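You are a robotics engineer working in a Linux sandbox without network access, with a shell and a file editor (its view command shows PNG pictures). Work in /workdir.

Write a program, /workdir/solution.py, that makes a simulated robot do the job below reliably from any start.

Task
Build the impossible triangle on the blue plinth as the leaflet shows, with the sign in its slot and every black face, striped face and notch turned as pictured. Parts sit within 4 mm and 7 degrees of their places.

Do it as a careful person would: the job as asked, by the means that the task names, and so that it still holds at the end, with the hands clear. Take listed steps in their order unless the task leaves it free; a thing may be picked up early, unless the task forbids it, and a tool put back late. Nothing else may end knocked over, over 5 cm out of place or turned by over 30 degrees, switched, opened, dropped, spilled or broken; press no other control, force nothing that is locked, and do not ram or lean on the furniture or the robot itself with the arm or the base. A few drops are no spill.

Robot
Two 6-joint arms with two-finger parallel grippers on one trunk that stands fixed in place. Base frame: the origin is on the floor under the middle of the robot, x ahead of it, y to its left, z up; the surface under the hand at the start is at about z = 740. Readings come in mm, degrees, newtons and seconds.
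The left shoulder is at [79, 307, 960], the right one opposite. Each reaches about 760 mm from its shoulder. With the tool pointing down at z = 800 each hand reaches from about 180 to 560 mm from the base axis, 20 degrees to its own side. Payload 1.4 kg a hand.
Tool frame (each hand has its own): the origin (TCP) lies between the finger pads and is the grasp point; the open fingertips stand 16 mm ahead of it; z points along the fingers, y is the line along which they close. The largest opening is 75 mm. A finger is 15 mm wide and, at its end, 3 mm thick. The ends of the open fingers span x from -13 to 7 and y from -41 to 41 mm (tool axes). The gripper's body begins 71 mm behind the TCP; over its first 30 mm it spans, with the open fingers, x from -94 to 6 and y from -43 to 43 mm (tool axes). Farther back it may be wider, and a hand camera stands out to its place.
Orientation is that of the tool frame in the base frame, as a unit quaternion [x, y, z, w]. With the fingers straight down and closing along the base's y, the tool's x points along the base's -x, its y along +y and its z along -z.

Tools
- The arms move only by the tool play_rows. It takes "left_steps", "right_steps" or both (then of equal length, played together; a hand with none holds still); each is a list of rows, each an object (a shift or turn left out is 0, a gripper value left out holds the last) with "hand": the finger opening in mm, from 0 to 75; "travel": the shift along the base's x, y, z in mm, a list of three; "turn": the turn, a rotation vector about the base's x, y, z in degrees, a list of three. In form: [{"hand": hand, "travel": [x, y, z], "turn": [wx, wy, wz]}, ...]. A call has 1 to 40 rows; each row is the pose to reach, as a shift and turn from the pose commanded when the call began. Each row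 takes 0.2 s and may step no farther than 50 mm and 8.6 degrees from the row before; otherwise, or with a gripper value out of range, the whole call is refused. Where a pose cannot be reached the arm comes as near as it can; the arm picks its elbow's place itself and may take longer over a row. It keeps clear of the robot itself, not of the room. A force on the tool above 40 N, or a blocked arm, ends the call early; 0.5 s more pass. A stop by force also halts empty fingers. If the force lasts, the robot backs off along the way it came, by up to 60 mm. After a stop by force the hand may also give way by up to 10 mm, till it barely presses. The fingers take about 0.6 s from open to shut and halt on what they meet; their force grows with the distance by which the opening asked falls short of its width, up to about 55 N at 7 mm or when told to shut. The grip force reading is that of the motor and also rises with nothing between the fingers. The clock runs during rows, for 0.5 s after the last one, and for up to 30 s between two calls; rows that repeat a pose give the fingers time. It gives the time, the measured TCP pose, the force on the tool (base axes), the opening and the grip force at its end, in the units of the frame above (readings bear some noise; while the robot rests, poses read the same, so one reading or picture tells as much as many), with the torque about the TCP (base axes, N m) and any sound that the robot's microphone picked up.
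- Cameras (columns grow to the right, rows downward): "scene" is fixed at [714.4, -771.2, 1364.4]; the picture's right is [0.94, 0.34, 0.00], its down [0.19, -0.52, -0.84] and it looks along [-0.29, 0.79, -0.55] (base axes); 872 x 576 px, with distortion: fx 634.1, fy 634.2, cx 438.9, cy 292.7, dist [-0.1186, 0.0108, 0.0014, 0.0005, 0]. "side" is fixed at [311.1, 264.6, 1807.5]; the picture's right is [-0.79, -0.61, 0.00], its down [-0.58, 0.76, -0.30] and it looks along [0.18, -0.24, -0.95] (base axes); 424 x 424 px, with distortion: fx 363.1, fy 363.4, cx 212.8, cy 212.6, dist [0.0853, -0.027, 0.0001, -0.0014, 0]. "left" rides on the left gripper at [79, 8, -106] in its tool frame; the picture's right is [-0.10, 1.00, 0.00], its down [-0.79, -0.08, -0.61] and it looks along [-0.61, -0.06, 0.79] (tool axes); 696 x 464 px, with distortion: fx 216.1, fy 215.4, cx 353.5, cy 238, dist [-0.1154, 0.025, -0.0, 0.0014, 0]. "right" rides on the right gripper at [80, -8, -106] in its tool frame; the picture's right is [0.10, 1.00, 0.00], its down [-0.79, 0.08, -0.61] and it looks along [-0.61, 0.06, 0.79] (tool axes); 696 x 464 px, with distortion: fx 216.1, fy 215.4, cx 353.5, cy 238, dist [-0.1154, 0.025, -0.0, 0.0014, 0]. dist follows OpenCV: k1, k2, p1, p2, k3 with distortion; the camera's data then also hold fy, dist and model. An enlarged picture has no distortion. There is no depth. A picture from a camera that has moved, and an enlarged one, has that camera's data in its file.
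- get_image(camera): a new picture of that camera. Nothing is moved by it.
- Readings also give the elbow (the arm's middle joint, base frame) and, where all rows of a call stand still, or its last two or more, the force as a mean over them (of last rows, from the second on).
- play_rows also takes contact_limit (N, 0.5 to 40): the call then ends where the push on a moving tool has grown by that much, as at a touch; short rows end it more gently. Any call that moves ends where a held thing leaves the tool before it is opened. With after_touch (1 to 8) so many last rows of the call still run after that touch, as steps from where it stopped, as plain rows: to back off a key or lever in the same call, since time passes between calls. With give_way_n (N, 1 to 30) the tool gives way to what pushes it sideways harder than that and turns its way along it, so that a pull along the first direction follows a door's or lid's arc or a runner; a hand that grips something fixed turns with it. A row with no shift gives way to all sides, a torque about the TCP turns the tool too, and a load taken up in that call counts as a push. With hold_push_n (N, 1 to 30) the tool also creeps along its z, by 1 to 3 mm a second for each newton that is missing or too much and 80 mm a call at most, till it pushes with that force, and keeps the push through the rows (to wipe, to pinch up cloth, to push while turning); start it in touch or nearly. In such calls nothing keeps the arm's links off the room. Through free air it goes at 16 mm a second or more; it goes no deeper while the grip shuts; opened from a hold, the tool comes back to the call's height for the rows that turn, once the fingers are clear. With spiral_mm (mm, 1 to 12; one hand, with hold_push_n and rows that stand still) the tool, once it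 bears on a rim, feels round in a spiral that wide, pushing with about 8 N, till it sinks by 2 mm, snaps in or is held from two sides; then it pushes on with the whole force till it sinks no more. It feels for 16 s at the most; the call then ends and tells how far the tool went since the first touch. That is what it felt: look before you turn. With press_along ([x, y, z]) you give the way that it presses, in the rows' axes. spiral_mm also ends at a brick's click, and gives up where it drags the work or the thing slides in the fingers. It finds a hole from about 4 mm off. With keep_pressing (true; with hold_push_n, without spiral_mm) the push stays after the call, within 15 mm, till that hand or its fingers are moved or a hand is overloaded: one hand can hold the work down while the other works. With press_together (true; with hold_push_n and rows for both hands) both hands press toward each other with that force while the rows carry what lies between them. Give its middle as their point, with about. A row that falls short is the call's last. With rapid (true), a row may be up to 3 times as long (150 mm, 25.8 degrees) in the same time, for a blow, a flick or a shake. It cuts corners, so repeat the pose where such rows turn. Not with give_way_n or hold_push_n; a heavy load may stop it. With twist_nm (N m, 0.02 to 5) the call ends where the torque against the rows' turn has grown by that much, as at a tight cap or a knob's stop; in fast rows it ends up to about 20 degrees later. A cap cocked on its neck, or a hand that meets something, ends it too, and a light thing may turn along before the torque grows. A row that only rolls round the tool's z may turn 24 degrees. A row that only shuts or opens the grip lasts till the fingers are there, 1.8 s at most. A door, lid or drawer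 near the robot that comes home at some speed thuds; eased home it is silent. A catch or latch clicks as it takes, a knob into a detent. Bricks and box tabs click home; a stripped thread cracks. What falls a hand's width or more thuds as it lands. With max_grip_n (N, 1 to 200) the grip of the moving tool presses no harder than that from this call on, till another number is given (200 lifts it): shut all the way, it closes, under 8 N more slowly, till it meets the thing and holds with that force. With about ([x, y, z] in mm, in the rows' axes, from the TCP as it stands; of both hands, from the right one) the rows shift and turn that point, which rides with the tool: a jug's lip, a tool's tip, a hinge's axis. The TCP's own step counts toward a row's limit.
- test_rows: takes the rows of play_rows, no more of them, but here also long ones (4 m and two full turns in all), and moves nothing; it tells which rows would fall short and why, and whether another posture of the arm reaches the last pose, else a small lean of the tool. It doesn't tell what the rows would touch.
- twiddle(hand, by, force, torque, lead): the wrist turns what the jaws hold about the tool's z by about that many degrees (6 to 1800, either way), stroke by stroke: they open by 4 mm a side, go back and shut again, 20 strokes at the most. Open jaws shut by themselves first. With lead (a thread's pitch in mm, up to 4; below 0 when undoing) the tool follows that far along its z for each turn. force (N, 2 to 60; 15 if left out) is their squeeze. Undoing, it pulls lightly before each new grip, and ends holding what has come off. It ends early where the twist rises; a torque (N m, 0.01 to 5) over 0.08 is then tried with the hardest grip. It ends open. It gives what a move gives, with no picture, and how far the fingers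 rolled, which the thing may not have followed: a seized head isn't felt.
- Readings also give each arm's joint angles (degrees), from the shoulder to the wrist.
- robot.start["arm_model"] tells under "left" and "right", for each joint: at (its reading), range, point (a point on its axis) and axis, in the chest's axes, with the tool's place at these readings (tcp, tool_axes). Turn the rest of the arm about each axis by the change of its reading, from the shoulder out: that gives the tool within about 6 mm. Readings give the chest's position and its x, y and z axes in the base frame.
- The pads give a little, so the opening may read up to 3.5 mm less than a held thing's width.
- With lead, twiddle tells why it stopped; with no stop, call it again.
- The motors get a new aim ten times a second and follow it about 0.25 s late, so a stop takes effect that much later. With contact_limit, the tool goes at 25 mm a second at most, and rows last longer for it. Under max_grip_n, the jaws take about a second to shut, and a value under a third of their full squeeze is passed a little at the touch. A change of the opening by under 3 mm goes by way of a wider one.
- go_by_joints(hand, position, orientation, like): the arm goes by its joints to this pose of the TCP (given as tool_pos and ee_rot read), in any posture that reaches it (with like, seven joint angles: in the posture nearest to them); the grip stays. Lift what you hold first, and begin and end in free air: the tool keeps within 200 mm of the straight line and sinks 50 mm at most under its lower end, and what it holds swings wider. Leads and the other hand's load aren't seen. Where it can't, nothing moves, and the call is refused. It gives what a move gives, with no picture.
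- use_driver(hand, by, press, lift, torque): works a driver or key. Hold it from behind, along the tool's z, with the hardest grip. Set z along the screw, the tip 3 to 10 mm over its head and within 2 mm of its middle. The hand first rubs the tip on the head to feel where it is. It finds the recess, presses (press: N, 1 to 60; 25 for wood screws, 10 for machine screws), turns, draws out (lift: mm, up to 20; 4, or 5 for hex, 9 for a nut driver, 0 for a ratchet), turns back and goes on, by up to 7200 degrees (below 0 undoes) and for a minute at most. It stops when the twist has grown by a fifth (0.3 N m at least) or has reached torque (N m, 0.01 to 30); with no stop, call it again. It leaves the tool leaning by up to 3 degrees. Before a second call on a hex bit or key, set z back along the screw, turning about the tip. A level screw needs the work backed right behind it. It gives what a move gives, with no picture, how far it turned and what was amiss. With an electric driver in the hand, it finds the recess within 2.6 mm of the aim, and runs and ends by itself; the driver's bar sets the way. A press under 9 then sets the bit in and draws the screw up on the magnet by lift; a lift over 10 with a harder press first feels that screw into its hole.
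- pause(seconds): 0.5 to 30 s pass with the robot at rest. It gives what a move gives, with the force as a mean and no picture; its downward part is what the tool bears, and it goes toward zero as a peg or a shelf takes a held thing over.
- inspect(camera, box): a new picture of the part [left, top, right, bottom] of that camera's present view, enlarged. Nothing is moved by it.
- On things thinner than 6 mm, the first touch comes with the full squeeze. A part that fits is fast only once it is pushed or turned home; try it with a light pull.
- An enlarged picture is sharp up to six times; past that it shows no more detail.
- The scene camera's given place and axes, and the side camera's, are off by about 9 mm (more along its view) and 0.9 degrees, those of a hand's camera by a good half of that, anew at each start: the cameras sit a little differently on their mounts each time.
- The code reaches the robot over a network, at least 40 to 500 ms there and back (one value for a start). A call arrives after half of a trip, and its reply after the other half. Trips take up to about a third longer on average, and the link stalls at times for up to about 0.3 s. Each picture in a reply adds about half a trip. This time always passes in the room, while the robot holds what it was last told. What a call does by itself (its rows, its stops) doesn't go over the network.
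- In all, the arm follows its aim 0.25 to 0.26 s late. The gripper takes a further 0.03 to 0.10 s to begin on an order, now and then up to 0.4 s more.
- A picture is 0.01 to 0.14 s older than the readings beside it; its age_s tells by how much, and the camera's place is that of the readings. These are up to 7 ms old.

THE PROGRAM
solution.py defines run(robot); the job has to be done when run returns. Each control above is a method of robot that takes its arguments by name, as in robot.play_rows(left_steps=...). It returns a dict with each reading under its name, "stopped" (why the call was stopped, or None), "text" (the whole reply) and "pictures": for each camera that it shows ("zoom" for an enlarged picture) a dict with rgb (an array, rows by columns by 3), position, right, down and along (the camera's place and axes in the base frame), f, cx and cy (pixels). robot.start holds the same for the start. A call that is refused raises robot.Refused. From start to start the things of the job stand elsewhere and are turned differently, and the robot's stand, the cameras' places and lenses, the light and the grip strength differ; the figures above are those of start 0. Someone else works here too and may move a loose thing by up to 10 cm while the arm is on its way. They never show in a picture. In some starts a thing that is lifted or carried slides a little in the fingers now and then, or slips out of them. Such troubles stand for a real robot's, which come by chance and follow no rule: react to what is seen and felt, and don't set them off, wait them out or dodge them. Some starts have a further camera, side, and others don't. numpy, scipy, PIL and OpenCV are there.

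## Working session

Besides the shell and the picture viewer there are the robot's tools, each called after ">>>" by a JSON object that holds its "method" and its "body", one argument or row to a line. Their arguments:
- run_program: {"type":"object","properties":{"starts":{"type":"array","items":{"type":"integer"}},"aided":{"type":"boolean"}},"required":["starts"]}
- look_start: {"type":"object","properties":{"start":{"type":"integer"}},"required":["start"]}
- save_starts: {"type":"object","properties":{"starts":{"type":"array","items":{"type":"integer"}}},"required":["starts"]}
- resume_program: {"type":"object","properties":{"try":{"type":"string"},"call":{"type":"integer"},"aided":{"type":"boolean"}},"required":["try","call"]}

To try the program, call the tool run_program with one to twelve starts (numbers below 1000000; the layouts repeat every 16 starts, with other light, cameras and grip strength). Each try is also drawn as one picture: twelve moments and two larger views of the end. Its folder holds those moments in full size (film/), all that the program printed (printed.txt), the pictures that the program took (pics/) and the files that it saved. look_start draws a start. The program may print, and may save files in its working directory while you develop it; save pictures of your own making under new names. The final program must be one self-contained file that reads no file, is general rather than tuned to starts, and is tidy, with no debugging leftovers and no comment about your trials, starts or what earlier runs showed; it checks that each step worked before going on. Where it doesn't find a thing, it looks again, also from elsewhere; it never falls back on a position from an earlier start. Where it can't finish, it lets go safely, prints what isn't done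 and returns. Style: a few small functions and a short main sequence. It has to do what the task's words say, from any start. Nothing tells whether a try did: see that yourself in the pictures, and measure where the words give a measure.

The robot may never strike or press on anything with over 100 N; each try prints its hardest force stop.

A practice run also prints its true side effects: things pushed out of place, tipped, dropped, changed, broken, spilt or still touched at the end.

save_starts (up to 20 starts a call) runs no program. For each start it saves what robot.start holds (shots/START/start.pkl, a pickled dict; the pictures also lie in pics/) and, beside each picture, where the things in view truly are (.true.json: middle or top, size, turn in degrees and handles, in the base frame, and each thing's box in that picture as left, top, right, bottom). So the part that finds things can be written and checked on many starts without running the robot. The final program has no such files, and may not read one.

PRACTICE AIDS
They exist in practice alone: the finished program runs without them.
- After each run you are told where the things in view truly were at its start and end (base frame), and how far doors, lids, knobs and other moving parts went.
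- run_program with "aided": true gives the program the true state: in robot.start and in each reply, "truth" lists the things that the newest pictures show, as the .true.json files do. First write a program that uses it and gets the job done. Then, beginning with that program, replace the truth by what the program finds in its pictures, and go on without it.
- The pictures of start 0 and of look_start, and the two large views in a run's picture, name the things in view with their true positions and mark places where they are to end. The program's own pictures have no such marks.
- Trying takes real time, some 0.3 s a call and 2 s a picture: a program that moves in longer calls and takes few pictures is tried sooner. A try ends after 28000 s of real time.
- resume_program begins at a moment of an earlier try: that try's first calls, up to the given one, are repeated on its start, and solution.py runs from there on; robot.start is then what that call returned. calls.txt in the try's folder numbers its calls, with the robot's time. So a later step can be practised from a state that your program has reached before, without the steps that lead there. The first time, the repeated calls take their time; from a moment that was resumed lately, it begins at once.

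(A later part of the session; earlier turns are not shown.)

```bash
cd /workdir && ls && ls dev src && wc -l src/* && cat src/10_geometry.py src/20_shapes.py
```

```text
dev
pics
runs
shots
solution.py
src
start0
view
dev:
L
base.py
base2.py
bias.pkl
build.sh
cams.py
collect.py
crop.py
draw.py
feas.py
fing.py
grip.py
hooks.py
kin.py
kin0.py
leaf.py
meas.py
mock.py
mont.py
reach.py
show.py
sysid.py
t1.py
tab.py
x.py

src:
10_geometry.py
20_shapes.py
30_vision.py
35_things.py
40_kin.py
50_arm.py
60_plan.py
70_skills.py
90_main.py
   73 src/10_geometry.py
  123 src/20_shapes.py
  143 src/30_vision.py
   53 src/35_things.py
   56 src/40_kin.py
  120 src/50_arm.py
   33 src/60_plan.py
  118 src/70_skills.py
   28 src/90_main.py
  747 total
"""Builds the impossible triangle on the blue plinth. Lengths are in mm, angles in degrees."""
import collections
import itertools

import cv2
import numpy as np
from numpy.linalg import inv, norm
from scipy.spatial import ConvexHull
from scipy.spatial.transform import Rotation

X, Y, Z = np.eye(3)


# ---------------------------------------------------------------- poses and solids

def pose(position=(0, 0, 0), turn=(0, 0, 0)):
    """The 4 x 4 pose, or a stack of them, with this position and rotation vector."""
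    position, turn = np.broadcast_arrays(np.asarray(position, float), np.asarray(turn, float))
    result = np.tile(np.eye(4), position.shape[:-1] + (1, 1))
    result[..., :3, :3] = Rotation.from_rotvec(np.radians(turn)).as_matrix()
    result[..., :3, 3] = position
    return result


def moved(frame, points):
    return points @ np.swapaxes(frame[..., :3, :3], -1, -2) + frame[..., None, :3, 3]


def gap(start, goal):
    """The shift and turn, in the outer axes, that lead from one pose to another."""
    turn = Rotation.from_matrix(goal[..., :3, :3] @ np.swapaxes(start[..., :3, :3], -1, -2))
    return np.concatenate([goal[..., :3, 3] - start[..., :3, 3], turn.as_rotvec(degrees=True)], -1)


def nudged(frame, step):
    result = pose(turn=step[..., 3:]) @ frame
    result[..., :3, 3] = frame[..., :3, 3] + step[..., :3]
    return result


class Solid:
    """A convex body: its bounding planes and points along its edges."""

    def __init__(self, corners):
        hull = ConvexHull(corners)
        self.planes = np.unique(hull.equations.round(5), axis=0)
        self.corners = hull.points[hull.vertices]
        touching = np.abs(self.corners @ self.planes[:, :3].T + self.planes[:, 3]) < 0.01
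        ends = [self.corners[[i, j]] for i, j in itertools.combinations(range(len(self.corners)), 2)
                if (touching[i] & touching[j]).sum() > 1]
        self.points = np.vstack([np.linspace(a, b, int(norm(b - a) / 8) + 2) for a, b in ends])

    def heights(self, points):
        return points @ self.planes[:, :3].T + self.planes[:, 3]

    def hides(self, eye, points, margin):
        near, far = self.heights(eye) - margin, self.heights(points) - margin
        crossing = near / np.where(near == far, 1e-9, near - far)
        enter = np.where(near > 0, crossing, 0).max(-1)
        leave = np.where(far > 0, crossing, 1).min(-1)
        return (enter < leave) & ~((near > 0) & (far > 0)).any(-1)


def box_corners(centre, size):
    return np.array(list(itertools.product((-.5, .5), repeat=3))) * size + centre


def clearance(frames, body, obstacles):
    """How near a body of solids comes to other solids, at each pose of a stack."""
    theirs = moved(inv(frames), np.vstack([moved(at, solid.points) for solid, at in obstacles]))
    mine = moved(frames, np.vstack([moved(at, solid.corners) for solid, at in body]))
    return np.min([solid.heights(moved(inv(at), points)).max(-1).min(-1)
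                   for solids, points in ((body, theirs), (obstacles, mine)) for solid, at in solids], 0)
# ---------------------------------------------------------------- what the kit and the hand look like
# A mark is a point on an edge that shows in pictures. Its rows are: the point, the way along the
# edge, the way across it, a normal that has to face the eye, a normal that has to face away (or
# zero), and the mix of red, green and blue that rises across it. The way across is as long as the
# free room to the next such edge.

POINT, ALONG, ACROSS, FRONT, BACK, TINT = range(6)
LIGHTER = np.array([.3, .4, .3])
LESS_BLUE = np.array([.9, 0, -.6])
LESS_BROWN = np.array([-.7, 0, 1.])
LESS_YELLOW = np.array([-.5, -.4, .9])

BOARD_HEIGHT = 24
BOARD_SIDE = 22
HOLE_DEPTH = 14
PLAY = .8
CUBE = np.array([32., 32, 32])
PEG = np.array([12., 12, 26])
SIGN = np.array([50., 6, 36])
PRINT_BORDER = .8


def edge(start, end, across, front, tint, back=(0, 0, 0), spacing=4., room=50.):
    start, end = np.asarray(start, float), np.asarray(end, float)
    length = norm(end - start)
    count = max(1, round(length / spacing))
    return np.array([[start + (end - start) * (i + 1) / (count + 1), (end - start) / length,
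                      across / norm(across) * room, front, back, tint] for i in range(count)])


def outline(centre, size, normal, tint, rim=0, spacing=4.):
    """Marks round a rectangle; rim is 1 for its edges against the background, -1 for the others."""
    u, v = (axis * size / 2 for axis in (X, Y, Z) if axis @ normal == 0)
    return np.vstack([edge(centre + a - b, centre + a + b, a, normal, tint, rim * a / norm(a), spacing)
                      for a, b in ((u, v), (-u, v), (v, u), (-v, u))])


def silhouette(centre, size, tint, spacing=4.):
    return np.vstack([outline(centre + n * size / 2, size, n, tint, 1, spacing) for n in (X, Y, Z, -X, -Y, -Z)])


def cube_marks():
    stripes = [edge((x + side * .85, 16 * face, -18), (x + side * .85, 16 * face, 18), side * X, face * Y,
                    LIGHTER, spacing=12, room=3.7)
               for x in 3.72 * np.arange(-3.5, 4) for side in (-1, 1) for face in (-1, 1)]
    peg = silhouette(-29 * Z, PEG, LESS_BLUE, 3)
    return np.vstack(stripes + [silhouette(0 * Z, CUBE, LIGHTER), peg[peg[:, POINT, 2] < -17],
                                outline(16 * Z, CUBE - 2 * PRINT_BORDER, Z, -LIGHTER)])


def notched_marks():
    marks = cube_marks()
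    uncut = marks[:, POINT, 2] < marks[:, POINT, 0] + 11
    rim = np.array([(4, 15, 16), (4, -4, 16), (-8, -4, 16), (4, -16, 16)])
    return np.vstack([marks[uncut]] + [edge(a, b, np.cross(b - a, Z), Z, -Z, spacing=2) for a, b in zip(rim, rim[1:])])


class Kind:
    """A kind of loose part. It is gripped round `grip`, and its plug ends `foot` under its origin."""

    def __init__(self, name, solids, marks, turns=(0, 180), headings=(0, 90, 180, 270), grip=(0, 0, 4),
                 body=CUBE, plug=PEG, foot=42):
        self.name, self.marks, self.headings, self.grip = name, marks, headings, grip
        self.body, self.plug, self.foot = body, plug, foot
        self.solids = [Solid(corners) for corners in solids]
        self.symmetries = pose(turn=np.outer(turns, Z))

    def seated(self, x, y, z=0, yaw=0):
        """Its pose in the hole whose mouth is at x, y, z."""
        return pose((x, y, z + self.foot - HOLE_DEPTH), yaw * Z)


BLOCK, STEM = box_corners(0, CUBE), box_corners(-29 * Z, PEG)
CUT_BLOCK = [c for c in BLOCK if c[2] < c[0] + 12] + [(x, y, x + 12) for x in (-16, 4) for y in (-16, 16)]
PLAIN = Kind("plain cube", [BLOCK, STEM], cube_marks())
SOCKET = Kind("socket cube", [BLOCK, STEM], np.vstack([cube_marks(), outline(16 * Z, PEG + PLAY, Z, Z, spacing=2.5)]))
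NOTCHED = Kind("notched cube", [CUT_BLOCK + [(-8, -4, 16), (-16, 4, 8)], STEM], notched_marks(),
               turns=(0,), headings=(0, 180), grip=(2, 0, 2))
TITLE = Kind("sign", [box_corners(0, SIGN)], silhouette(0 * Z, SIGN, LESS_YELLOW, 2.5),
             grip=(0, 0, 19), body=SIGN, plug=SIGN, foot=18)


class Pattern:
    """A kind of board; its origin is the middle of its top."""

    def __init__(self, name, size, tint, play, holes, slots):
        self.name, self.holes, self.slots = name, holes, slots
        self.size = np.array([*size, BOARD_SIDE])
        middle = -BOARD_SIDE / 2 * Z
        self.solids = [Solid(box_corners(middle, self.size))]
        mouths = [outline(np.array([x, y, 0]), plug + play, Z, LIGHTER, spacing=3.5)
                  for plug, places in ((PEG, holes), (SIGN, slots)) for x, y in places]
        self.marks = np.vstack(mouths + [silhouette(middle, self.size, tint, 6),
                                         outline(0 * Z, self.size, Z, -LIGHTER, -1, 9)])


PLINTH = Pattern("plinth", (184, 184), LESS_BLUE, PLAY,
                 [(-66, y) for y in (-66, -22, 22, 66)] + [(x, -66) for x in (-22, 22, 66)], [(48, 66)])
HOLDER_HOLES = [(x, y) for y in (-68, 2) for x in (-35, 35)]
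CUBE_HOLDER = Pattern("cube holder", (124, 190), LESS_BROWN, 2, HOLDER_HOLES + [(35, 69)], [])
SIGN_HOLDER = Pattern("sign holder", (124, 190), LESS_BROWN, 2, HOLDER_HOLES, [(0, 69)])

# A finger, level by level from its tip: z, least x, and y of its inside and outside from the pad.
FINGER = np.array([(16, -5, 0, 3), (-13, -29, .5, 7.5), (-34, -50, 1, 16), (-54, -96, 2, 26), (-68, -96, 2, 26)])
FINGER_BACK = 7.5
FINGERS = {side: [Solid([(x, side * y, z) for z, least, *ys in FINGER[i:i + 2] for x in (least, FINGER_BACK) for y in ys])
                  for i in range(len(FINGER) - 1)] for side in (-1, 1)}
FINGER_OUTLINE = np.array([(-36.6, .9, -23.6), (-5.9, -.4, 12.8), (5.4, .2, 15.6),
                           (6.9, 2.3, 14.3), (7.5, 6.8, -13.6), (8.5, 16.5, -39)])
PALM = [Solid(box_corners((-45, 0, -79), (102, 88, 26))), Solid(box_corners((-54, 0, -135), (76, 58, 90)))]
CAMERA_BODY = Solid(moved(pose((86, 0, -116), -37.5 * Y), box_corners(0, (24, 40, 20))))


def hand_solids(opening, frame=np.eye(4)):
    """The hand's solids, without its camera, each with its pose."""
    fingers = [(solid, frame @ pose(side * opening / 2 * Y)) for side in FINGERS for solid in FINGERS[side]]
    return fingers + [(solid, frame) for solid in PALM]


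def finger_marks(opening):
    lines = {side: (FINGER_OUTLINE + opening / 2 * Y) * (1, side, 1) for side in (-1, 1)}
    return np.vstack([edge(a, b, across, X - Z, LIGHTER, spacing=2) for side, line in lines.items()
                      for a, b, across in zip(line, line[1:], (-side * Y, -side * Y, Z, side * Y, side * Y))])
```

```bash
cd /workdir && cat src/30_vision.py src/35_things.py src/40_kin.py
```

```text
# ---------------------------------------------------------------- fitting shapes to pictures

Fit = collections.namedtuple("Fit", "pose found shown")
Fit.share = property(lambda fit: fit.found / max(fit.shown, 1))
Fit.score = property(lambda fit: 2 * fit.found - fit.shown)
RANDOM = np.random.default_rng(0)


def camera_pose(picture):
    axes = np.array([picture["right"], picture["down"], picture["along"]])
    return pose(picture["position"], Rotation.from_matrix(axes.T).as_rotvec(degrees=True))


class View:
    """A picture, with the pose that its camera is taken to have."""

    def __init__(self, picture, camera):
        self.rgb = cv2.GaussianBlur(np.asarray(picture["rgb"], np.float32), (0, 0), .6)
        self.size = np.array(self.rgb.shape[1::-1])
        self.eye, self.axes = camera[:3, 3], camera[:3, :3].T
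        self.focal = np.array([picture["f"], picture.get("fy", picture["f"])])
        self.centre = np.array([picture["cx"], picture["cy"]])
        self.dist = np.array(picture.get("dist", np.zeros(5)), float)

    def pixels(self, points):
        local = (points - self.eye) @ self.axes.T
        flat = np.clip(local[..., :2] / np.maximum(local[..., 2:], 1), -9, 9)
        square = (flat ** 2).sum(-1, keepdims=True)
        return flat * (1 + self.dist[0] * square + self.dist[1] * square ** 2) * self.focal + self.centre

    def on_level(self, pixels, height):
        """Where the rays through these pixels meet a level plane."""
        flat = cv2.undistortPoints((pixels - self.centre) / self.focal, np.eye(3), self.dist)[:, 0]
        rays = np.column_stack([flat, np.ones(len(flat))]) @ self.axes
        return self.eye + rays * ((height - self.eye[2]) / np.minimum(rays[:, 2:], -1e-3))

    def contains(self, pixels):
        return ((pixels > 3) & (pixels < self.size - 4)).all(-1)

    def colours(self, pixels):
        table = pixels.reshape(len(pixels), -1, 2).astype(np.float32)
        found = cv2.remap(self.rgb, table, None, cv2.INTER_CUBIC, borderMode=cv2.BORDER_REPLICATE)
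        return found.reshape(pixels.shape[:-1] + (3,))


def placed(marks, frame):
    result = marks.copy()
    result[:, :TINT] = marks[:, :TINT] @ frame[:3, :3].T
    result[:, POINT] += frame[:3, 3]
    return result


def hidden(eye, points, solids, margin):
    result = np.zeros(len(points), bool)
    for solid, frame in solids:
        local = moved(inv(frame), np.vstack([eye, points]))
        result |= solid.hides(local[0], local[1:], margin)
    return result


def in_sight(view, marks, own, frame, others):
    """The marks that the camera sees of a thing at this pose, past its own and other solids."""
    eye = moved(inv(frame), view.eye[None])[0]
    rays = eye - marks[:, POINT]
    rays /= norm(rays, axis=1, keepdims=True)
    marks = marks[((rays * marks[:, FRONT]).sum(1) > .1) & ((rays * marks[:, BACK]).sum(1) < .03)]
    points = moved(frame, marks[:, POINT])
    return marks[view.contains(view.pixels(points)) & ~hidden(eye, marks[:, POINT], own, -.2)
                 & ~hidden(view.eye, points, others, .7)]


def edge_axes(view, marks):
    """Each placed mark's pixel, its ways along and across the edge there, and its room in pixels."""
    pixels = view.pixels(marks[:, POINT])
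    along = view.pixels(marks[:, POINT] + marks[:, ALONG]) - pixels
    along /= norm(along, axis=1, keepdims=True) + 1e-9
    across = along[:, ::-1] * (1, -1)
    room = ((view.pixels(marks[:, POINT] + marks[:, ACROSS] / 100) - pixels) * across).sum(1) * 100
    return pixels, along, across * np.sign(room)[:, None], np.abs(room)


def edge_offsets(view, marks, radius):
    """How far across each placed mark its edge lies in the picture, how clear it is, and which way."""
    pixels, along, across, room = edge_axes(view, marks)
    steps = np.arange(-radius - 1.5, radius + 1.6, .5)
    lines = pixels[:, None] + steps[:, None] * across[:, None]
    colours = np.mean([view.colours(lines + k * along[:, None]) for k in (-1.5, 0, 1.5)], 0)
    level = (colours * marks[:, None, TINT]).sum(-1)
    rise = level[:, 4:] - level[:, :-4]
    before, peak, after = rise[:, :-2], rise[:, 1:-1], rise[:, 2:]
    clarity = np.clip(peak / (colours[:, 3:-3].mean(-1) + 25) * 8 - .4, 0, 1) * (peak >= before) * (peak > after)
    clarity *= (peak > .3 * peak.max(1, keepdims=True)) * (room > 2 * radius)[:, None]
    best = np.arange(len(marks)), (clarity * (1.5 - np.abs(steps[3:-3]) / radius)).argmax(1)
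    fine = (after - before)[best] / np.maximum((2 * peak - before - after)[best], 1e-6) / 4
    return steps[3:-3][best[1]] + np.clip(fine, -.25, .25), clarity[best], across


def rough_fit(view, marks, frames, pivot, spread, reach):
    """Breeds poses from the given ones, till the colours differ most across the marks."""
    marks = marks[norm(marks[:, ACROSS], axis=1) > 10]
    marks = marks[RANDOM.permutation(len(marks))[:130]]
    for scale in .68 ** np.arange(7):
        frames = frames[RANDOM.integers(len(frames), size=max(len(frames), 260))]
        steps = RANDOM.normal(size=(len(frames), 6)) * spread * scale
        frames = pose(pivot + steps[:, :3], steps[:, 3:]) @ pose(-pivot) @ frames
        way = marks[:, ACROSS] / 50 * reach * scale * RANDOM.uniform(.5, 1.5, (len(marks), 1))
        inner, outer = (view.colours(view.pixels(moved(frames, marks[:, POINT] + k * way))) for k in (-1, 1))
        rise = ((outer - inner) * marks[:, TINT]).sum(-1) / ((outer + inner).mean(-1) + 50)
        frames = frames[np.argsort(-np.clip(rise * 6, -.3, 1).sum(1))[:16]]
    return frames[0]


def fine_fit(view, marks, own, frame, others, spread, radii=(10, 6, 3, 2, 2), expected=None):
    """Lays the marks on their edges; spread tells how far from the expected pose the thing may be."""
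    expected = frame if expected is None else expected
    for index, radius in enumerate(radii):
        if index in (0, len(radii) - 2):
            shown = in_sight(view, marks, own, frame, others)
        if len(shown) < 8:
            return Fit(expected, 0, len(shown))
        offsets, clarity, across = edge_offsets(view, placed(shown, frame), radius)
        trials = view.pixels(moved(nudged(frame, np.eye(7, 6, -1) * .01), shown[:, POINT]))
        rates = ((trials[1:] - trials[0]) * across).sum(-1).T * 100
        left = offsets
        for scale in radius * np.array([.7, .5, .3, .2]):
            weight = clarity / (1 + (left / scale) ** 2) ** 2 / (radius / 2) ** 2
            step = np.linalg.solve(rates.T * weight @ rates + np.diag(spread ** -2.),
                                   rates.T @ (weight * offsets) + gap(frame, expected) / spread ** 2)
            left = offsets - rates @ step
        frame = nudged(frame, step)
    usable = edge_axes(view, placed(shown, frame))[3] > 2 * radii[-1]
    return Fit(frame, int(((clarity > .2) & (np.abs(left) < 1.2)).sum()), int(usable.sum()))


def best_fit(view, marks, own, frame, others, spread, pivot=None, reach=8):
    """Fits a shape near a pose, and searches round that pose while the fit is poor."""
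    best = fine_fit(view, marks, own, frame, others, 2 * spread)
    shown = in_sight(view, marks, own, frame, others)
    for scale, enough in ((1, .8), (1.6, .65), (2.2, .5)):
        if best.share < enough and len(shown) > 15:
            guess = rough_fit(view, shown, frame[None], frame[:3, 3] if pivot is None else pivot, spread * scale, reach)
            best = max(best, fine_fit(view, marks, own, guess, others, 2 * spread), key=lambda fit: fit.score)
    return best
# ---------------------------------------------------------------- the things on the table

TABLE = 740
BOARD_TOP = TABLE + BOARD_HEIGHT
PLANAR = [0, 1, 5]


def levelled(frame, over_board):
    """The pose of a board that lies flat on the table, from that of something with a known pose over it."""
    turn = frame @ inv(over_board)
    level = pose(turn=np.degrees(np.arctan2(turn[1, 0] - turn[0, 1], turn[0, 0] + turn[1, 1])) * Z)
    return pose((*(frame - level @ over_board)[:2, 3], BOARD_TOP)) @ level


class Trouble(Exception):
    """A step did not work."""


class Part:
    """A loose part, with its pose on the board or in the hand that has it."""

    def __init__(self, kind, owner, local):
        self.kind, self.owner, self.local = kind, owner, local
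        owner.parts.append(self)

    @property
    def pose(self):
        return self.owner.pose @ self.local

    def solids(self, frame=None):
        return [(solid, self.pose if frame is None else frame) for solid in self.kind.solids]

    def pass_to(self, owner, local):
        self.owner.parts.remove(self)
        self.__init__(self.kind, owner, local)

    def fit(self, view, others, spread):
        return best_fit(view, self.kind.marks, self.solids(np.eye(4)), self.pose, others, np.repeat(spread, 3), reach=4)


class Board:
    """The plinth or a holder, with the parts that stand in it."""

    def __init__(self, pattern, frame):
        self.pattern, self.pose, self.parts = pattern, frame, []

    def solids(self, frame=None, without=None):
        frame = self.pose if frame is None else frame
        return [(self.pattern.solids[0], frame)] + [solid for part in self.parts if part is not without
                                                    for solid in part.solids(frame @ part.local)]

    def marks(self):
        return np.vstack([self.pattern.marks] + [placed(part.kind.marks[::2], part.local) for part in self.parts])
# ---------------------------------------------------------------- the arms

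def leaning(heading, lean, position=(0, 0, 0)):
    """The tool pointing down, then leaned towards a heading; the fingers close across the heading."""
    heading, lean = np.broadcast_arrays(heading, lean)
    return pose(position, heading[..., None] * Z) @ pose(turn=(180 - lean)[..., None] * Y)


class Chain:
    """An arm's six joints."""
    USED = [0, 1, 3, 4, 5, 6]
    EASY = np.array([0., 45, 65, 40, 90, 0])

    def __init__(self, start, side):
        model = start["arm_model"][side]
        axes, origin = np.array(start["chest axes"]), np.array(start["chest position"])
        self.at, self.range, points, directions = (np.array(model[key], float)[self.USED]
                                                   for key in ("at", "range", "point", "axis"))
        self.points, self.axes = points @ axes + origin, directions @ axes
        self.tool = pose(model["tcp"] @ axes + origin,
                         Rotation.from_matrix((model["tool_axes"] @ axes).T).as_rotvec(degrees=True))
        upper, fore = np.diff(self.points[1:4], axis=0)
        self.length = norm(upper) + norm(fore)
        self.straight = self.at[2] - np.degrees(np.arccos(upper @ fore / norm(upper) / norm(fore)))

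    def forward(self, angles):
        """The tool's poses, and how they change with each joint, for a stack of joint angles."""
        frame, lines = np.tile(np.eye(4), (len(angles), 1, 1)), []
        for point, axis, change in zip(self.points, self.axes, (angles - self.at).T):
            lines.append((frame[:, :3, :3] @ point + frame[:, :3, 3], frame[:, :3, :3] @ axis))
            frame = frame @ pose(point, np.outer(change, axis)) @ pose(-point)
        tool = frame @ self.tool
        return tool, np.stack([np.hstack([np.radians(np.cross(axis, tool[:, :3, 3] - point)), axis])
                               for point, axis in lines], -1)

    def solve(self, goals, bend=4):
        """Joint angles for a stack of tool poses, the elbow bent at least so far, and by how much they miss."""
        angles, weight = np.tile(self.EASY, (len(goals), 1)), np.array([1, 1, 1, 3., 3, 3])
        for _ in range(16):
            tool, rates = self.forward(angles)
            miss, rates = gap(tool, goals) * weight, rates * weight[:, None]
            back = rates.transpose(0, 2, 1)
            step = np.linalg.solve(back @ rates + .02 * np.eye(6), back @ miss[..., None])[..., 0]
            step /= np.maximum(1, np.abs(step).max(1, keepdims=True) / 30)
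            angles = np.clip(angles + step, *self.range.T)
            angles[:, 2] = np.maximum(angles[:, 2], self.straight + bend)
        return angles, norm(miss, axis=1)

    def spare(self, goals):
        """How much reach (mm) and joint travel (degrees) is left at each pose; below 0 if none."""
        angles, miss = self.solve(goals)
        stretch = self.length * (1 - np.cos(np.radians(angles[:, 2] - self.straight) / 2))
        travel = np.minimum(angles - self.range[:, 0], self.range[:, 1] - angles).min(1)
        return np.where(miss < 1, np.minimum(stretch, travel), -miss)
```

```bash
cd /workdir && cat src/50_arm.py src/60_plan.py
```

```text
TRAVEL_HEIGHT = TABLE + 200
CLOSE_VIEW = np.array([-1.02, -1.05, 1.02, .3])
WIDE_VIEW = np.array([-1.5, -1., 1.5, 1.])
MOST_BIAS = np.array([25, 25, 9])
SHAKE = np.array([.7, 1.2, .8, 1.1, 1.1, 1.1])


class Arm:
    """An arm with its hand and camera. Its pose is the reading, put right by what the camera saw."""

    def __init__(self, robot, side):
        self.robot, self.side, self.chain = robot, side, Chain(robot.start, side)
        self.parts, self.bias, self.lag, self.travelled = [], np.zeros(6), np.zeros(6), True
        self.take(robot.start)
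        self.aim, self.opening = self.read, 75
        self.lens = robot.start["pictures"][side]
        self.given_mount = self.mount = inv(self.read) @ camera_pose(self.lens)

    @property
    def pose(self):
        return nudged(self.read, self.bias)

    def take(self, reply):
        turn = Rotation.from_quat(reply[self.side + "_ee_rot"]).as_rotvec(degrees=True)
        self.read = pose(reply[self.side + "_tool_pos"], turn)
        self.angles = np.array(reply[self.side + "_joint angles"])[Chain.USED]
        self.width = reply[self.side + "_gripper_width"]

    def solids(self):
        return hand_solids(self.width, self.pose) + [solid for part in self.parts for solid in part.solids()]

    def play(self, aims, **options):
        """Commands these poses, one a row."""
        for first in range(0, len(aims), 40):
            some = np.array(aims[first:first + 40])
            rows = [{"travel": step[:3].tolist(), "turn": step[3:].tolist(), "hand": float(self.opening)}
                    for step in gap(self.aim, some)]
            reply = self.robot.play_rows(**{self.side + "_steps": rows}, **options)
            self.take(reply)
            self.aim = self.read if reply["stopped"] else some[-1]
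            if reply["stopped"]:
                raise Trouble(f"the {self.side} arm was stopped: {reply['stopped']}")

    def grip(self, opening):
        self.opening = opening
        self.play([self.aim] * 3)

    def path(self, goals, pace, rows=1):
        """The commands that lead straight through these poses, or as near them as the arm reaches."""
        aims = [self.aim]
        for aim in self.chain.forward(self.chain.solve(nudged(np.array(goals), self.lag - self.bias), bend=8)[0])[0]:
            way = gap(aims[-1], aim)
            count = max(rows, int(max(norm(way[:3]), 5.5 * norm(way[3:])) / pace) + 1)
            aims += list(nudged(aims[-1], np.linspace(way / count, way, count)))
        return aims[1:]

    def glide(self, goals, pace=20):
        aims = self.path(goals, pace)
        self.play(aims + aims[-1:])
        self.lag += .3 * (gap(self.read, self.aim) - self.lag)

    def push(self, goals, rows=4, fade=2, shake=.6):
        """Aims at these poses while shaking the joints a little, so that their friction lets go."""
        aims = self.path(goals, 12, rows)
        aims = np.array(aims + aims[-1:] * fade)
        wiggles = SHAKE * list(itertools.product((-1, 1), repeat=6)) @ self.chain.forward(self.angles[None])[1][0].T
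        wiggle = wiggles[norm(wiggles * [1, 1, 1, 2, 2, 2], axis=1).argmin()]
        left = np.arange(len(aims))[::-1]
        self.play(nudged(aims, np.outer(np.clip((left - 1) / fade, 0, 1) * (-1) ** left * shake, wiggle)))

    def ease(self, goals, rows=3):
        """Goes through free air to within a millimetre or two, and notes how far it trails its command."""
        self.push(goals, rows, fade=7, shake=1.)
        self.lag += .7 * (gap(self.read, self.aim) - self.lag)

    def travel(self, goal):
        """Goes up, across by the joints, and down to a pose."""
        ends = np.array([self.pose, goal])
        ends[:, 2, 3] = np.maximum(ends[:, 2, 3], TRAVEL_HEIGHT)
        start, end = self.chain.solve(nudged(ends, -self.bias), bend=20)[0]
        across = self.chain.forward(np.linspace(start, end, int(np.abs(end - start).max() / 12) + 2))[0]
        self.glide([*nudged(across, self.bias), goal], 40)
        self.travelled = True

    def park(self):
        shoulder = self.chain.points[0]
        self.travel(leaning(0, 0, (shoulder[0] + 220, 1.3 * shoulder[1], TRAVEL_HEIGHT + 20)))

    def picture(self, window=CLOSE_VIEW):
        box = window * self.lens["f"] + 2 * [self.lens["cx"], self.lens["cy"]]
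        box = np.clip(box, 0, 2 * np.shape(self.lens["rgb"])[1::-1]).round().astype(int).tolist()
        picture = self.robot.inspect(camera=self.side, box=box)["pictures"]["zoom"]
        self.read = camera_pose(picture) @ inv(self.given_mount)
        return picture

    def view(self, picture):
        return View(picture, self.pose @ self.mount)

    def calibrate(self):
        """Finds from the fingers in its picture where the camera truly sits on the hand."""
        view = View(self.picture(), self.given_mount)
        fit = best_fit(view, finger_marks(self.width), [], np.eye(4), [], np.repeat([6, .4], 3), view.eye, 5)
        if fit.share < .5:
            raise Trouble(f"the {self.side} camera does not show the fingers")
        self.mount = inv(fit.pose) @ self.given_mount

    def look(self, board, window=CLOSE_VIEW):
        """Finds a board in a new picture. It lies level, which tells the hand's true height and lean."""
        picture = self.picture(window)
        view = self.view(picture)
        fit = best_fit(view, board.marks(), board.solids(np.eye(4)), board.pose, self.solids(),
                       np.repeat([6, 2.5], 3), view.eye, 12)
        if fit.share < .5 or fit.found < 40:
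            raise Trouble(f"the {board.pattern.name} is not where it was")
        over_board = inv(fit.pose) @ self.pose
        bias = gap(self.read, board.pose @ over_board)
        bias[PLANAR] = np.clip(bias[PLANAR], -MOST_BIAS, MOST_BIAS) if self.travelled else self.bias[PLANAR]
        board.pose = levelled(nudged(self.read, bias), over_board)
        self.bias, self.travelled = gap(self.read, board.pose @ over_board), False
        return self.view(picture)
# ---------------------------------------------------------------- choosing a grasp

Grasp = collections.namedtuple("Grasp", "merit arm part hold width seat")
LEANS = np.arange(0, 51, 5)
SPARE_OPENING = 18


def ease_of(arm, tools, width, obstacles):
    """Rates tool poses by the reach and the room that they leave; below -50 they can't be used."""
    spare = arm.chain.spare(tools)
    room = np.zeros(len(tools))
    if (spare > 4).any():
        body = hand_solids(width + SPARE_OPENING) + [(CAMERA_BODY, np.eye(4))]
        room[spare > 4] = clearance(tools[spare > 4], body, obstacles)
    return np.where(room > 1.5, -60 / np.clip(spare, 4, 40) - 20 / np.clip(room, 1.5, 12), -100)


def choose_grasp(arms, parts, board, seat):
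    """The best way to bring one of these parts to a seat on a board."""
    grasps, kind = [], parts[0].kind
    for arm, heading in itertools.product(arms, kind.headings):
        holds = leaning(heading, LEANS, kind.grip)
        width = kind.body[0 if heading % 180 else 1]
        for turned in seat @ kind.symmetries:
            placing = ease_of(arm, board.pose @ turned @ holds, width, board.solids(without=parts[0]))
            for part in parts if placing.max() > -50 else []:
                picking = ease_of(arm, part.pose @ holds, width, part.owner.solids(without=part))
                merits = placing + picking - np.abs(LEANS - 12) / 8
                grasps.append(Grasp(merits.max(), arm, part, holds[merits.argmax()], width, turned))
    best = max(grasps, key=lambda grasp: grasp.merit, default=None)
    if best is None or best.merit < -90:
        raise Trouble(f"no hand can bring a {kind.name} to its place")
    return best
```

```bash
cd /workdir && cat src/70_skills.py src/90_main.py dev/hooks.py dev/build.sh dev/L dev/mock.py
```

```text
# ---------------------------------------------------------------- picking and plugging

def raised(frame, height):
    return pose(height * Z) @ frame


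def within(step, shift, turn):
    return norm(step[:3]) < shift and norm(step[3:]) < turn


def measure_standing(arm, part, view):
    """Where on its board a part stands."""
    fit = part.fit(view, arm.solids() + part.owner.solids(without=part), [1., 1.5])
    if fit.share < .45:
        raise Trouble(f"a {part.kind.name} is not where it was")
    return inv(part.owner.pose) @ fit.pose


def measure_held(arm, part, view, board=None):
    """Follows a part that may have slid in the fingers."""
    others = hand_solids(arm.width, arm.pose) + (board.solids() if board else [])
    firm, loose = part.fit(view, others, [.15, .2]), part.fit(view, others, [2., 4.])
    fit = loose if loose.found > 1.04 * firm.found + 1 else firm
    if fit.share < .45:
        raise Trouble(f"the {part.kind.name} is not in the hand as it should be")
    part.local = inv(arm.pose) @ fit.pose


def take_hold(grasp):
    """Brings the hand round a part, by sight, and shuts it."""
    arm, part, board = grasp.arm, grasp.part, grasp.part.owner
    arm.opening = grasp.width + SPARE_OPENING
    arm.travel(raised(part.pose @ grasp.hold, 70))
    measure_standing(arm, part, arm.look(board))
    arm.ease([raised(part.pose @ grasp.hold, height) for height in (42, 0)], rows=4)
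    for _ in range(4):
        arm.look(board)
        log('  at part', gap(arm.pose, part.pose @ grasp.hold))
        if within(gap(arm.pose, part.pose @ grasp.hold), 2.5, 2):
            break
        arm.ease([part.pose @ grasp.hold], rows=2)
    arm.grip(0)
    if abs(arm.width - grasp.width) > 3:
        raise Trouble(f"the fingers missed the {part.kind.name}")
    view = arm.look(board)
    part.pass_to(arm, inv(arm.pose) @ part.fit(view, arm.solids() + board.solids(without=part), [.3, .5]).pose)
    log('  held', arm.width, gap(inv(grasp.hold), part.local))


def pick(grasp):
    arm, part = grasp.arm, grasp.part
    take_hold(grasp)
    arm.push([raised(arm.pose, height) for height in (25, 65)])


def plug_in(grasp, board):
    """Dips a corner of the plug into its hole, slides it to the hole's corner, rights it and presses."""
    arm, part, seat, kind = grasp.arm, grasp.part, grasp.seat, grasp.part.kind
    mouth = seat @ pose((HOLE_DEPTH - kind.foot) * Z)
    lean = 7 + 2 * round(mouth[2, 3] / 44)
    short = -np.sqrt(kind.plug[:2])

    def tool(towards, offset, height, lean):
        corner = np.append(towards * kind.plug[:2] / 2, 0)
        tipped = pose(corner + (*(towards * offset), height), np.cross(Z, (*(towards * lean), 0)))
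        return board.pose @ mouth @ tipped @ pose(kind.foot * Z - corner) @ inv(part.local)

    corners = np.array(list(itertools.product((-1, 1), repeat=2)))
    towards = corners[ease_of(arm, np.array([tool(c, 0, 0, lean) for c in corners]), grasp.width - SPARE_OPENING,
                              board.solids()).argmax()]
    arm.travel(tool(towards, short, 55, lean))
    measure_held(arm, part, arm.look(board))
    arm.ease([tool(towards, short, height, lean) for height in (40, 8)], rows=4)
    for attempt in range(5):
        for _ in range(4):
            measure_held(arm, part, arm.look(board))
            miss = gap(arm.pose, tool(towards, short, 7, lean))
            note('hover', arm, part, board, seat, towards, miss)
            if within(miss * [1, 1, .4, 1, 1, 1], 2.5, 2):
                break
            arm.ease([tool(towards, short, 7, lean)], rows=2)
        for name, stages, shake in (('land', [(short, -7, lean)], .25), ('slide', [(6, -9, lean)], .6),
                                    ('right', [(5, -12, -2)], .6), ('press', [(2, -18, -4), (0, -22, 2), (0, -23, 0)], .8)):
            arm.push([tool(towards, *stage) for stage in stages], shake=shake)
            view = arm.look(board)
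            note(name, arm, part, board, seat, towards, view=view)
        measure_held(arm, part, view, board)
        if gap(board.pose @ seat, part.pose)[2] < 2.5:
            arm.push([tool(towards, 0, -17, 0)], rows=2, fade=4)
            return
        arm.ease([tool(towards, 0, 8, 0), tool(towards, short, 8, lean)], rows=4)
    raise Trouble(f"the {kind.name} does not go in")


def let_go(grasp, board):
    arm, part = grasp.arm, grasp.part
    arm.grip(grasp.width + SPARE_OPENING)
    part.pass_to(board, grasp.seat)
    arm.glide([raised(arm.pose, 55)], 12)
    miss = gap(grasp.seat, measure_standing(arm, part, arm.look(board)))
    log('placed', miss)


def drag(grasp, board, goal):
    """Slides a board by a part that stands in it and is held."""
    arm = grasp.arm
    hold, lead = inv(board.pose) @ arm.pose, np.zeros(6)
    for _ in range(5):
        arm.push([raised(nudged(goal @ hold, lead), -4)], rows=8, shake=.5)
        board.pose = levelled(arm.pose, hold)
        arm.look(board)
        log('drag', gap(board.pose, goal), gap(arm.read, arm.aim), gap(hold, inv(board.pose) @ arm.pose))
        if within(gap(board.pose, goal), 12, 8):
            break
        lead += gap(board.pose @ hold, goal @ hold)
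    arm.push([raised(board.pose @ hold, -6)], fade=6, shake=.8)
    arm.look(board)
    log('dragged', gap(board.pose, goal), gap(arm.read, arm.aim), gap(hold, inv(board.pose) @ arm.pose))
# ---------------------------------------------------------------- the job

STEPS = [(TITLE, 48, 66, 0), (SOCKET, 66, -66, 0), (PLAIN, -66, -66, 0), (PLAIN, -66, 66, 0), (PLAIN, -66, 22, 0),
         (PLAIN, -66, -22, 0), (PLAIN, -22, -66, 0), (PLAIN, 22, -66, 0), (SOCKET, 66, -66, 44), (NOTCHED, 66, -66, 88)]


def run(robot):
    arms = [Arm(robot, side) for side in ("left", "right")]
    for arm in arms:
        arm.park()
        arm.calibrate()
    plinth, *holders = survey(robot, arms)
    last = None
    for index, (kind, *place) in enumerate(STEPS):
        parts = [part for holder in holders for part in holder.parts if part.kind is kind]
        grasp = choose_grasp(arms, parts, plinth, kind.seated(*place))
        if last not in (None, grasp.arm):
            last.park()
        last = grasp.arm
        pick(grasp)
        plug_in(grasp, plinth)
        if index == 1:
            home = plinth.pose
            drag(grasp, plinth, pose((440, home[1, 3], BOARD_TOP), -135 * Z))
        if index == 7:
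            drag(grasp, plinth, home)
        let_go(grasp, plinth)
    last.park()
# ======== development hooks
import pickle, time, traceback, os
np.set_printoptions(precision=1, suppress=True, linewidth=220, floatmode='fixed', sign=' ')
class DBG: t=0; n=0; f=None; truth=None; pics=0; robot=None; force=None
def log(*a):
    if DBG.f is None: DBG.f=open('log.txt','w')
    print('%5.0f c%-3d p%-3d'%(DBG.t,DBG.n,DBG.pics),*a,file=DBG.f,flush=True)
KN={'plain cube':PLAIN,'socket cube':SOCKET,'notched cube':NOTCHED,'title sign':TITLE}
class Spy:
    def __init__(s,r): s.r=r;s.start=r.start;s.Refused=r.Refused
    def __getattr__(s,k):
        def f(**kw):
            r=getattr(s.r,k)(**kw);DBG.n+=1;DBG.t=r.get('time',DBG.t)
            if 'truth' in r: DBG.truth=r['truth']
            if r.get('stopped'): log('STOPPED',r['stopped'])
            for l in r.get('text','').split('\n'):
                if any(w in l.lower() for w in('sound','thud','click','heard')): log('SOUND',l[:200])
            for name,p in (r.get('pictures') or {}).items():
                DBG.pics+=1;os.makedirs('d',exist_ok=True);q=dict(p);q['rgb']=cv2.imencode('.jpg',np.asarray(p['rgb']),[1,93])[1];pickle.dump(q,open(f'd/{DBG.pics:03d}.pic','wb'))
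            return r
        return f
_best_fit=best_fit
def best_fit(view,marks,own,frame,others,spread,pivot=None,reach=8):
    f=_best_fit(view,marks,own,frame,others,spread,pivot,reach)
    os.makedirs('d',exist_ok=True)
    with open(f'd/{DBG.pics:03d}.fit','ab') as o: pickle.dump(dict(eye=view.eye,axes=view.axes,marks=placed(in_sight(view,marks,own,f.pose,others),f.pose).astype('f4'),frame=frame,pose=f.pose,found=f.found,shown=f.shown,n=len(marks)),o)
    log('    fit',len(marks),f.found,f.shown,'%.2f'%f.share,gap(frame,f.pose))
    return f
def note(name,arm,part,board,seat,towards,miss=None,view=None):
    k=part.kind;P=part.pose
    if view is not None: P=part.fit(view,hand_solids(arm.width,arm.pose)+board.solids(),[2.,4.]).pose
    L=inv(board.pose@seat)@P;c=np.append(towards*k.plug[:2]/2,-k.foot);d=moved(L,c[None])[0]-c-14*Z;r=gap(np.eye(4),L)[3:]
    log('  ',name.ljust(6),'corner',d*(*towards,1),'tilt',np.array([r[1]*towards[0],-r[0]*towards[1],r[2]]),'lag',gap(arm.read,arm.aim),'slip',gap(part.local,inv(arm.pose)@P))
_choose=choose_grasp
def choose_grasp(arms,parts,board,seat):
    t=time.time();g=_choose(arms,parts,board,seat)
    log('GRASP',g.part.kind.name,g.arm.side,'merit %.1f'%g.merit,'lean %.0f'%np.degrees(np.arccos(-g.hold[2,2])),'w',g.width,'from',g.part.pose[:3,3],'to',seat[:3,3],'cpu %.1f'%(time.time()-t))
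    return g
def true_survey(robot,arms):
    T=robot.start['truth'];T=T if isinstance(T,list) else T['things']
    out=[]
    for p in(PLINTH,CUBE_HOLDER,SIGN_HOLDER):
        t=[t for t in T if t['name']==p.name][0];out.append(Board(p,pose(np.add(t['centre'],12*Z),t['yaw']*Z)))
    for k,x,y,r in((PLAIN,35,-68,0),(PLAIN,-35,-68,90),(PLAIN,35,2,90),(SOCKET,-35,2,0),(PLAIN,35,69,0)): Part(k,out[1],k.seated(x,y,0,r))
    for k,x,y,r in((PLAIN,35,-68,0),(PLAIN,-35,-68,0),(NOTCHED,35,2,0),(SOCKET,-35,2,90),(TITLE,0,69,0)): Part(k,out[2],k.seated(x,y,0,r))
    return out
if 'survey' not in globals(): survey=true_survey
_run=run
def run(robot):
    t=time.time()
    try: _run(Spy(robot));log('END');print('ran to end, robot time',DBG.t,'real %.0f cpu %.0f'%(time.time()-t,time.process_time()))
    except Exception as e: log(traceback.format_exc());print('EXC',repr(e)[:200],DBG.t)
#!/bin/bash
# usage: build.sh [extra files...]
cd /workdir
python3 - "$@" <<'PY'
import sys,glob
s='\n\n\n'.join(open(f).read().strip('\n') for f in sorted(glob.glob('src/*.py'))+sys.argv[1:])+'\n'
open('solution.py','w').write(s);compile(s,'solution.py','exec');exec(s,{'__name__':'x'});print(len(s.split('\n')),'lines')
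PY
#!/bin/bash
# compact log: L run [grep pattern]
grep -v ' fit ' /workdir/runs/$1/log.txt | grep -E "${2:-.}" | sed -E 's/ slip.*//; s/ +/ /g; s/\[ /[/g' | cut -c1-170
"""Kinematic stand-in for the robot: catches Python errors and checks planning."""
import sys,os,shutil;sys.path.insert(0,'/workdir/dev')
from kin import truth,start
src=open('/workdir/solution.py').read()
for s in map(int,sys.argv[1:]):
    d=f'/tmp/mock{s}';shutil.rmtree(d,ignore_errors=True);os.makedirs(d);os.chdir(d)
    G={'__name__':'x'};exec(compile(src,'solution.py','exec'),G);np=G['np'];pose=G['pose'];R=G['Rotation'];inv=G['inv']
    G['_best_fit']=lambda view,marks,own,frame,*a,**k:G['Fit'](frame,100,100)
    G['survey']=G['true_survey'];G['MOCK']=True
    class Robot:
        class Refused(Exception): pass
        def __init__(r):
            r.start=start(s);r.start['truth']=truth(s);r.now=dict(r.start,pictures={});r.t=0
            r.T={a:pose(r.start[a+'_tool_pos'],R.from_quat(r.start[a+'_ee_rot']).as_rotvec(degrees=True)) for a in('left','right')}
            r.M={a:inv(r.T[a])@G['camera_pose'](r.start['pictures'][a]) for a in r.T};r.w={a:75 for a in r.T};r.C={a:G['Chain'](r.start,a) for a in r.T}
        def play_rows(r,**k):
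            for a in r.T:
                rows=k.get(a+'_steps')
                if not rows: continue
                assert len(rows)<=40
                P=G['nudged'](r.T[a],np.array([[0]*6]+[x['travel']+x['turn'] for x in rows]));g=G['gap'](P[:-1],P[1:])
                assert np.linalg.norm(g[:,:3],axis=1).max()<50 and np.linalg.norm(g[:,3:],axis=1).max()<8.6,g
                r.T[a]=P[-1];h=rows[-1]['hand'];assert 0<=h<=75
                if h>0: r.w[a]=h
                r.t+=.2*len(rows)+.8
                r.now.update({a+'_tool_pos':P[-1][:3,3],a+'_ee_rot':R.from_matrix(P[-1][:3,:3]).as_quat(),a+'_gripper_width':h or r.w[a]-G['SPARE_OPENING'],a+'_joint angles':np.insert(r.C[a].solve(P[-1:])[0][0],2,0),'time':r.t,'stopped':None,'text':''})
            return dict(r.now)
        def inspect(r,camera,box):
            p=dict(r.start['pictures'][camera]);r.t+=.6
            if camera in r.T: C=r.T[camera]@r.M[camera];p.update(position=C[:3,3],right=C[:3,0],down=C[:3,1],along=C[:3,2])
            return {'pictures':{'zoom':p}}
    G['run'](Robot())
```

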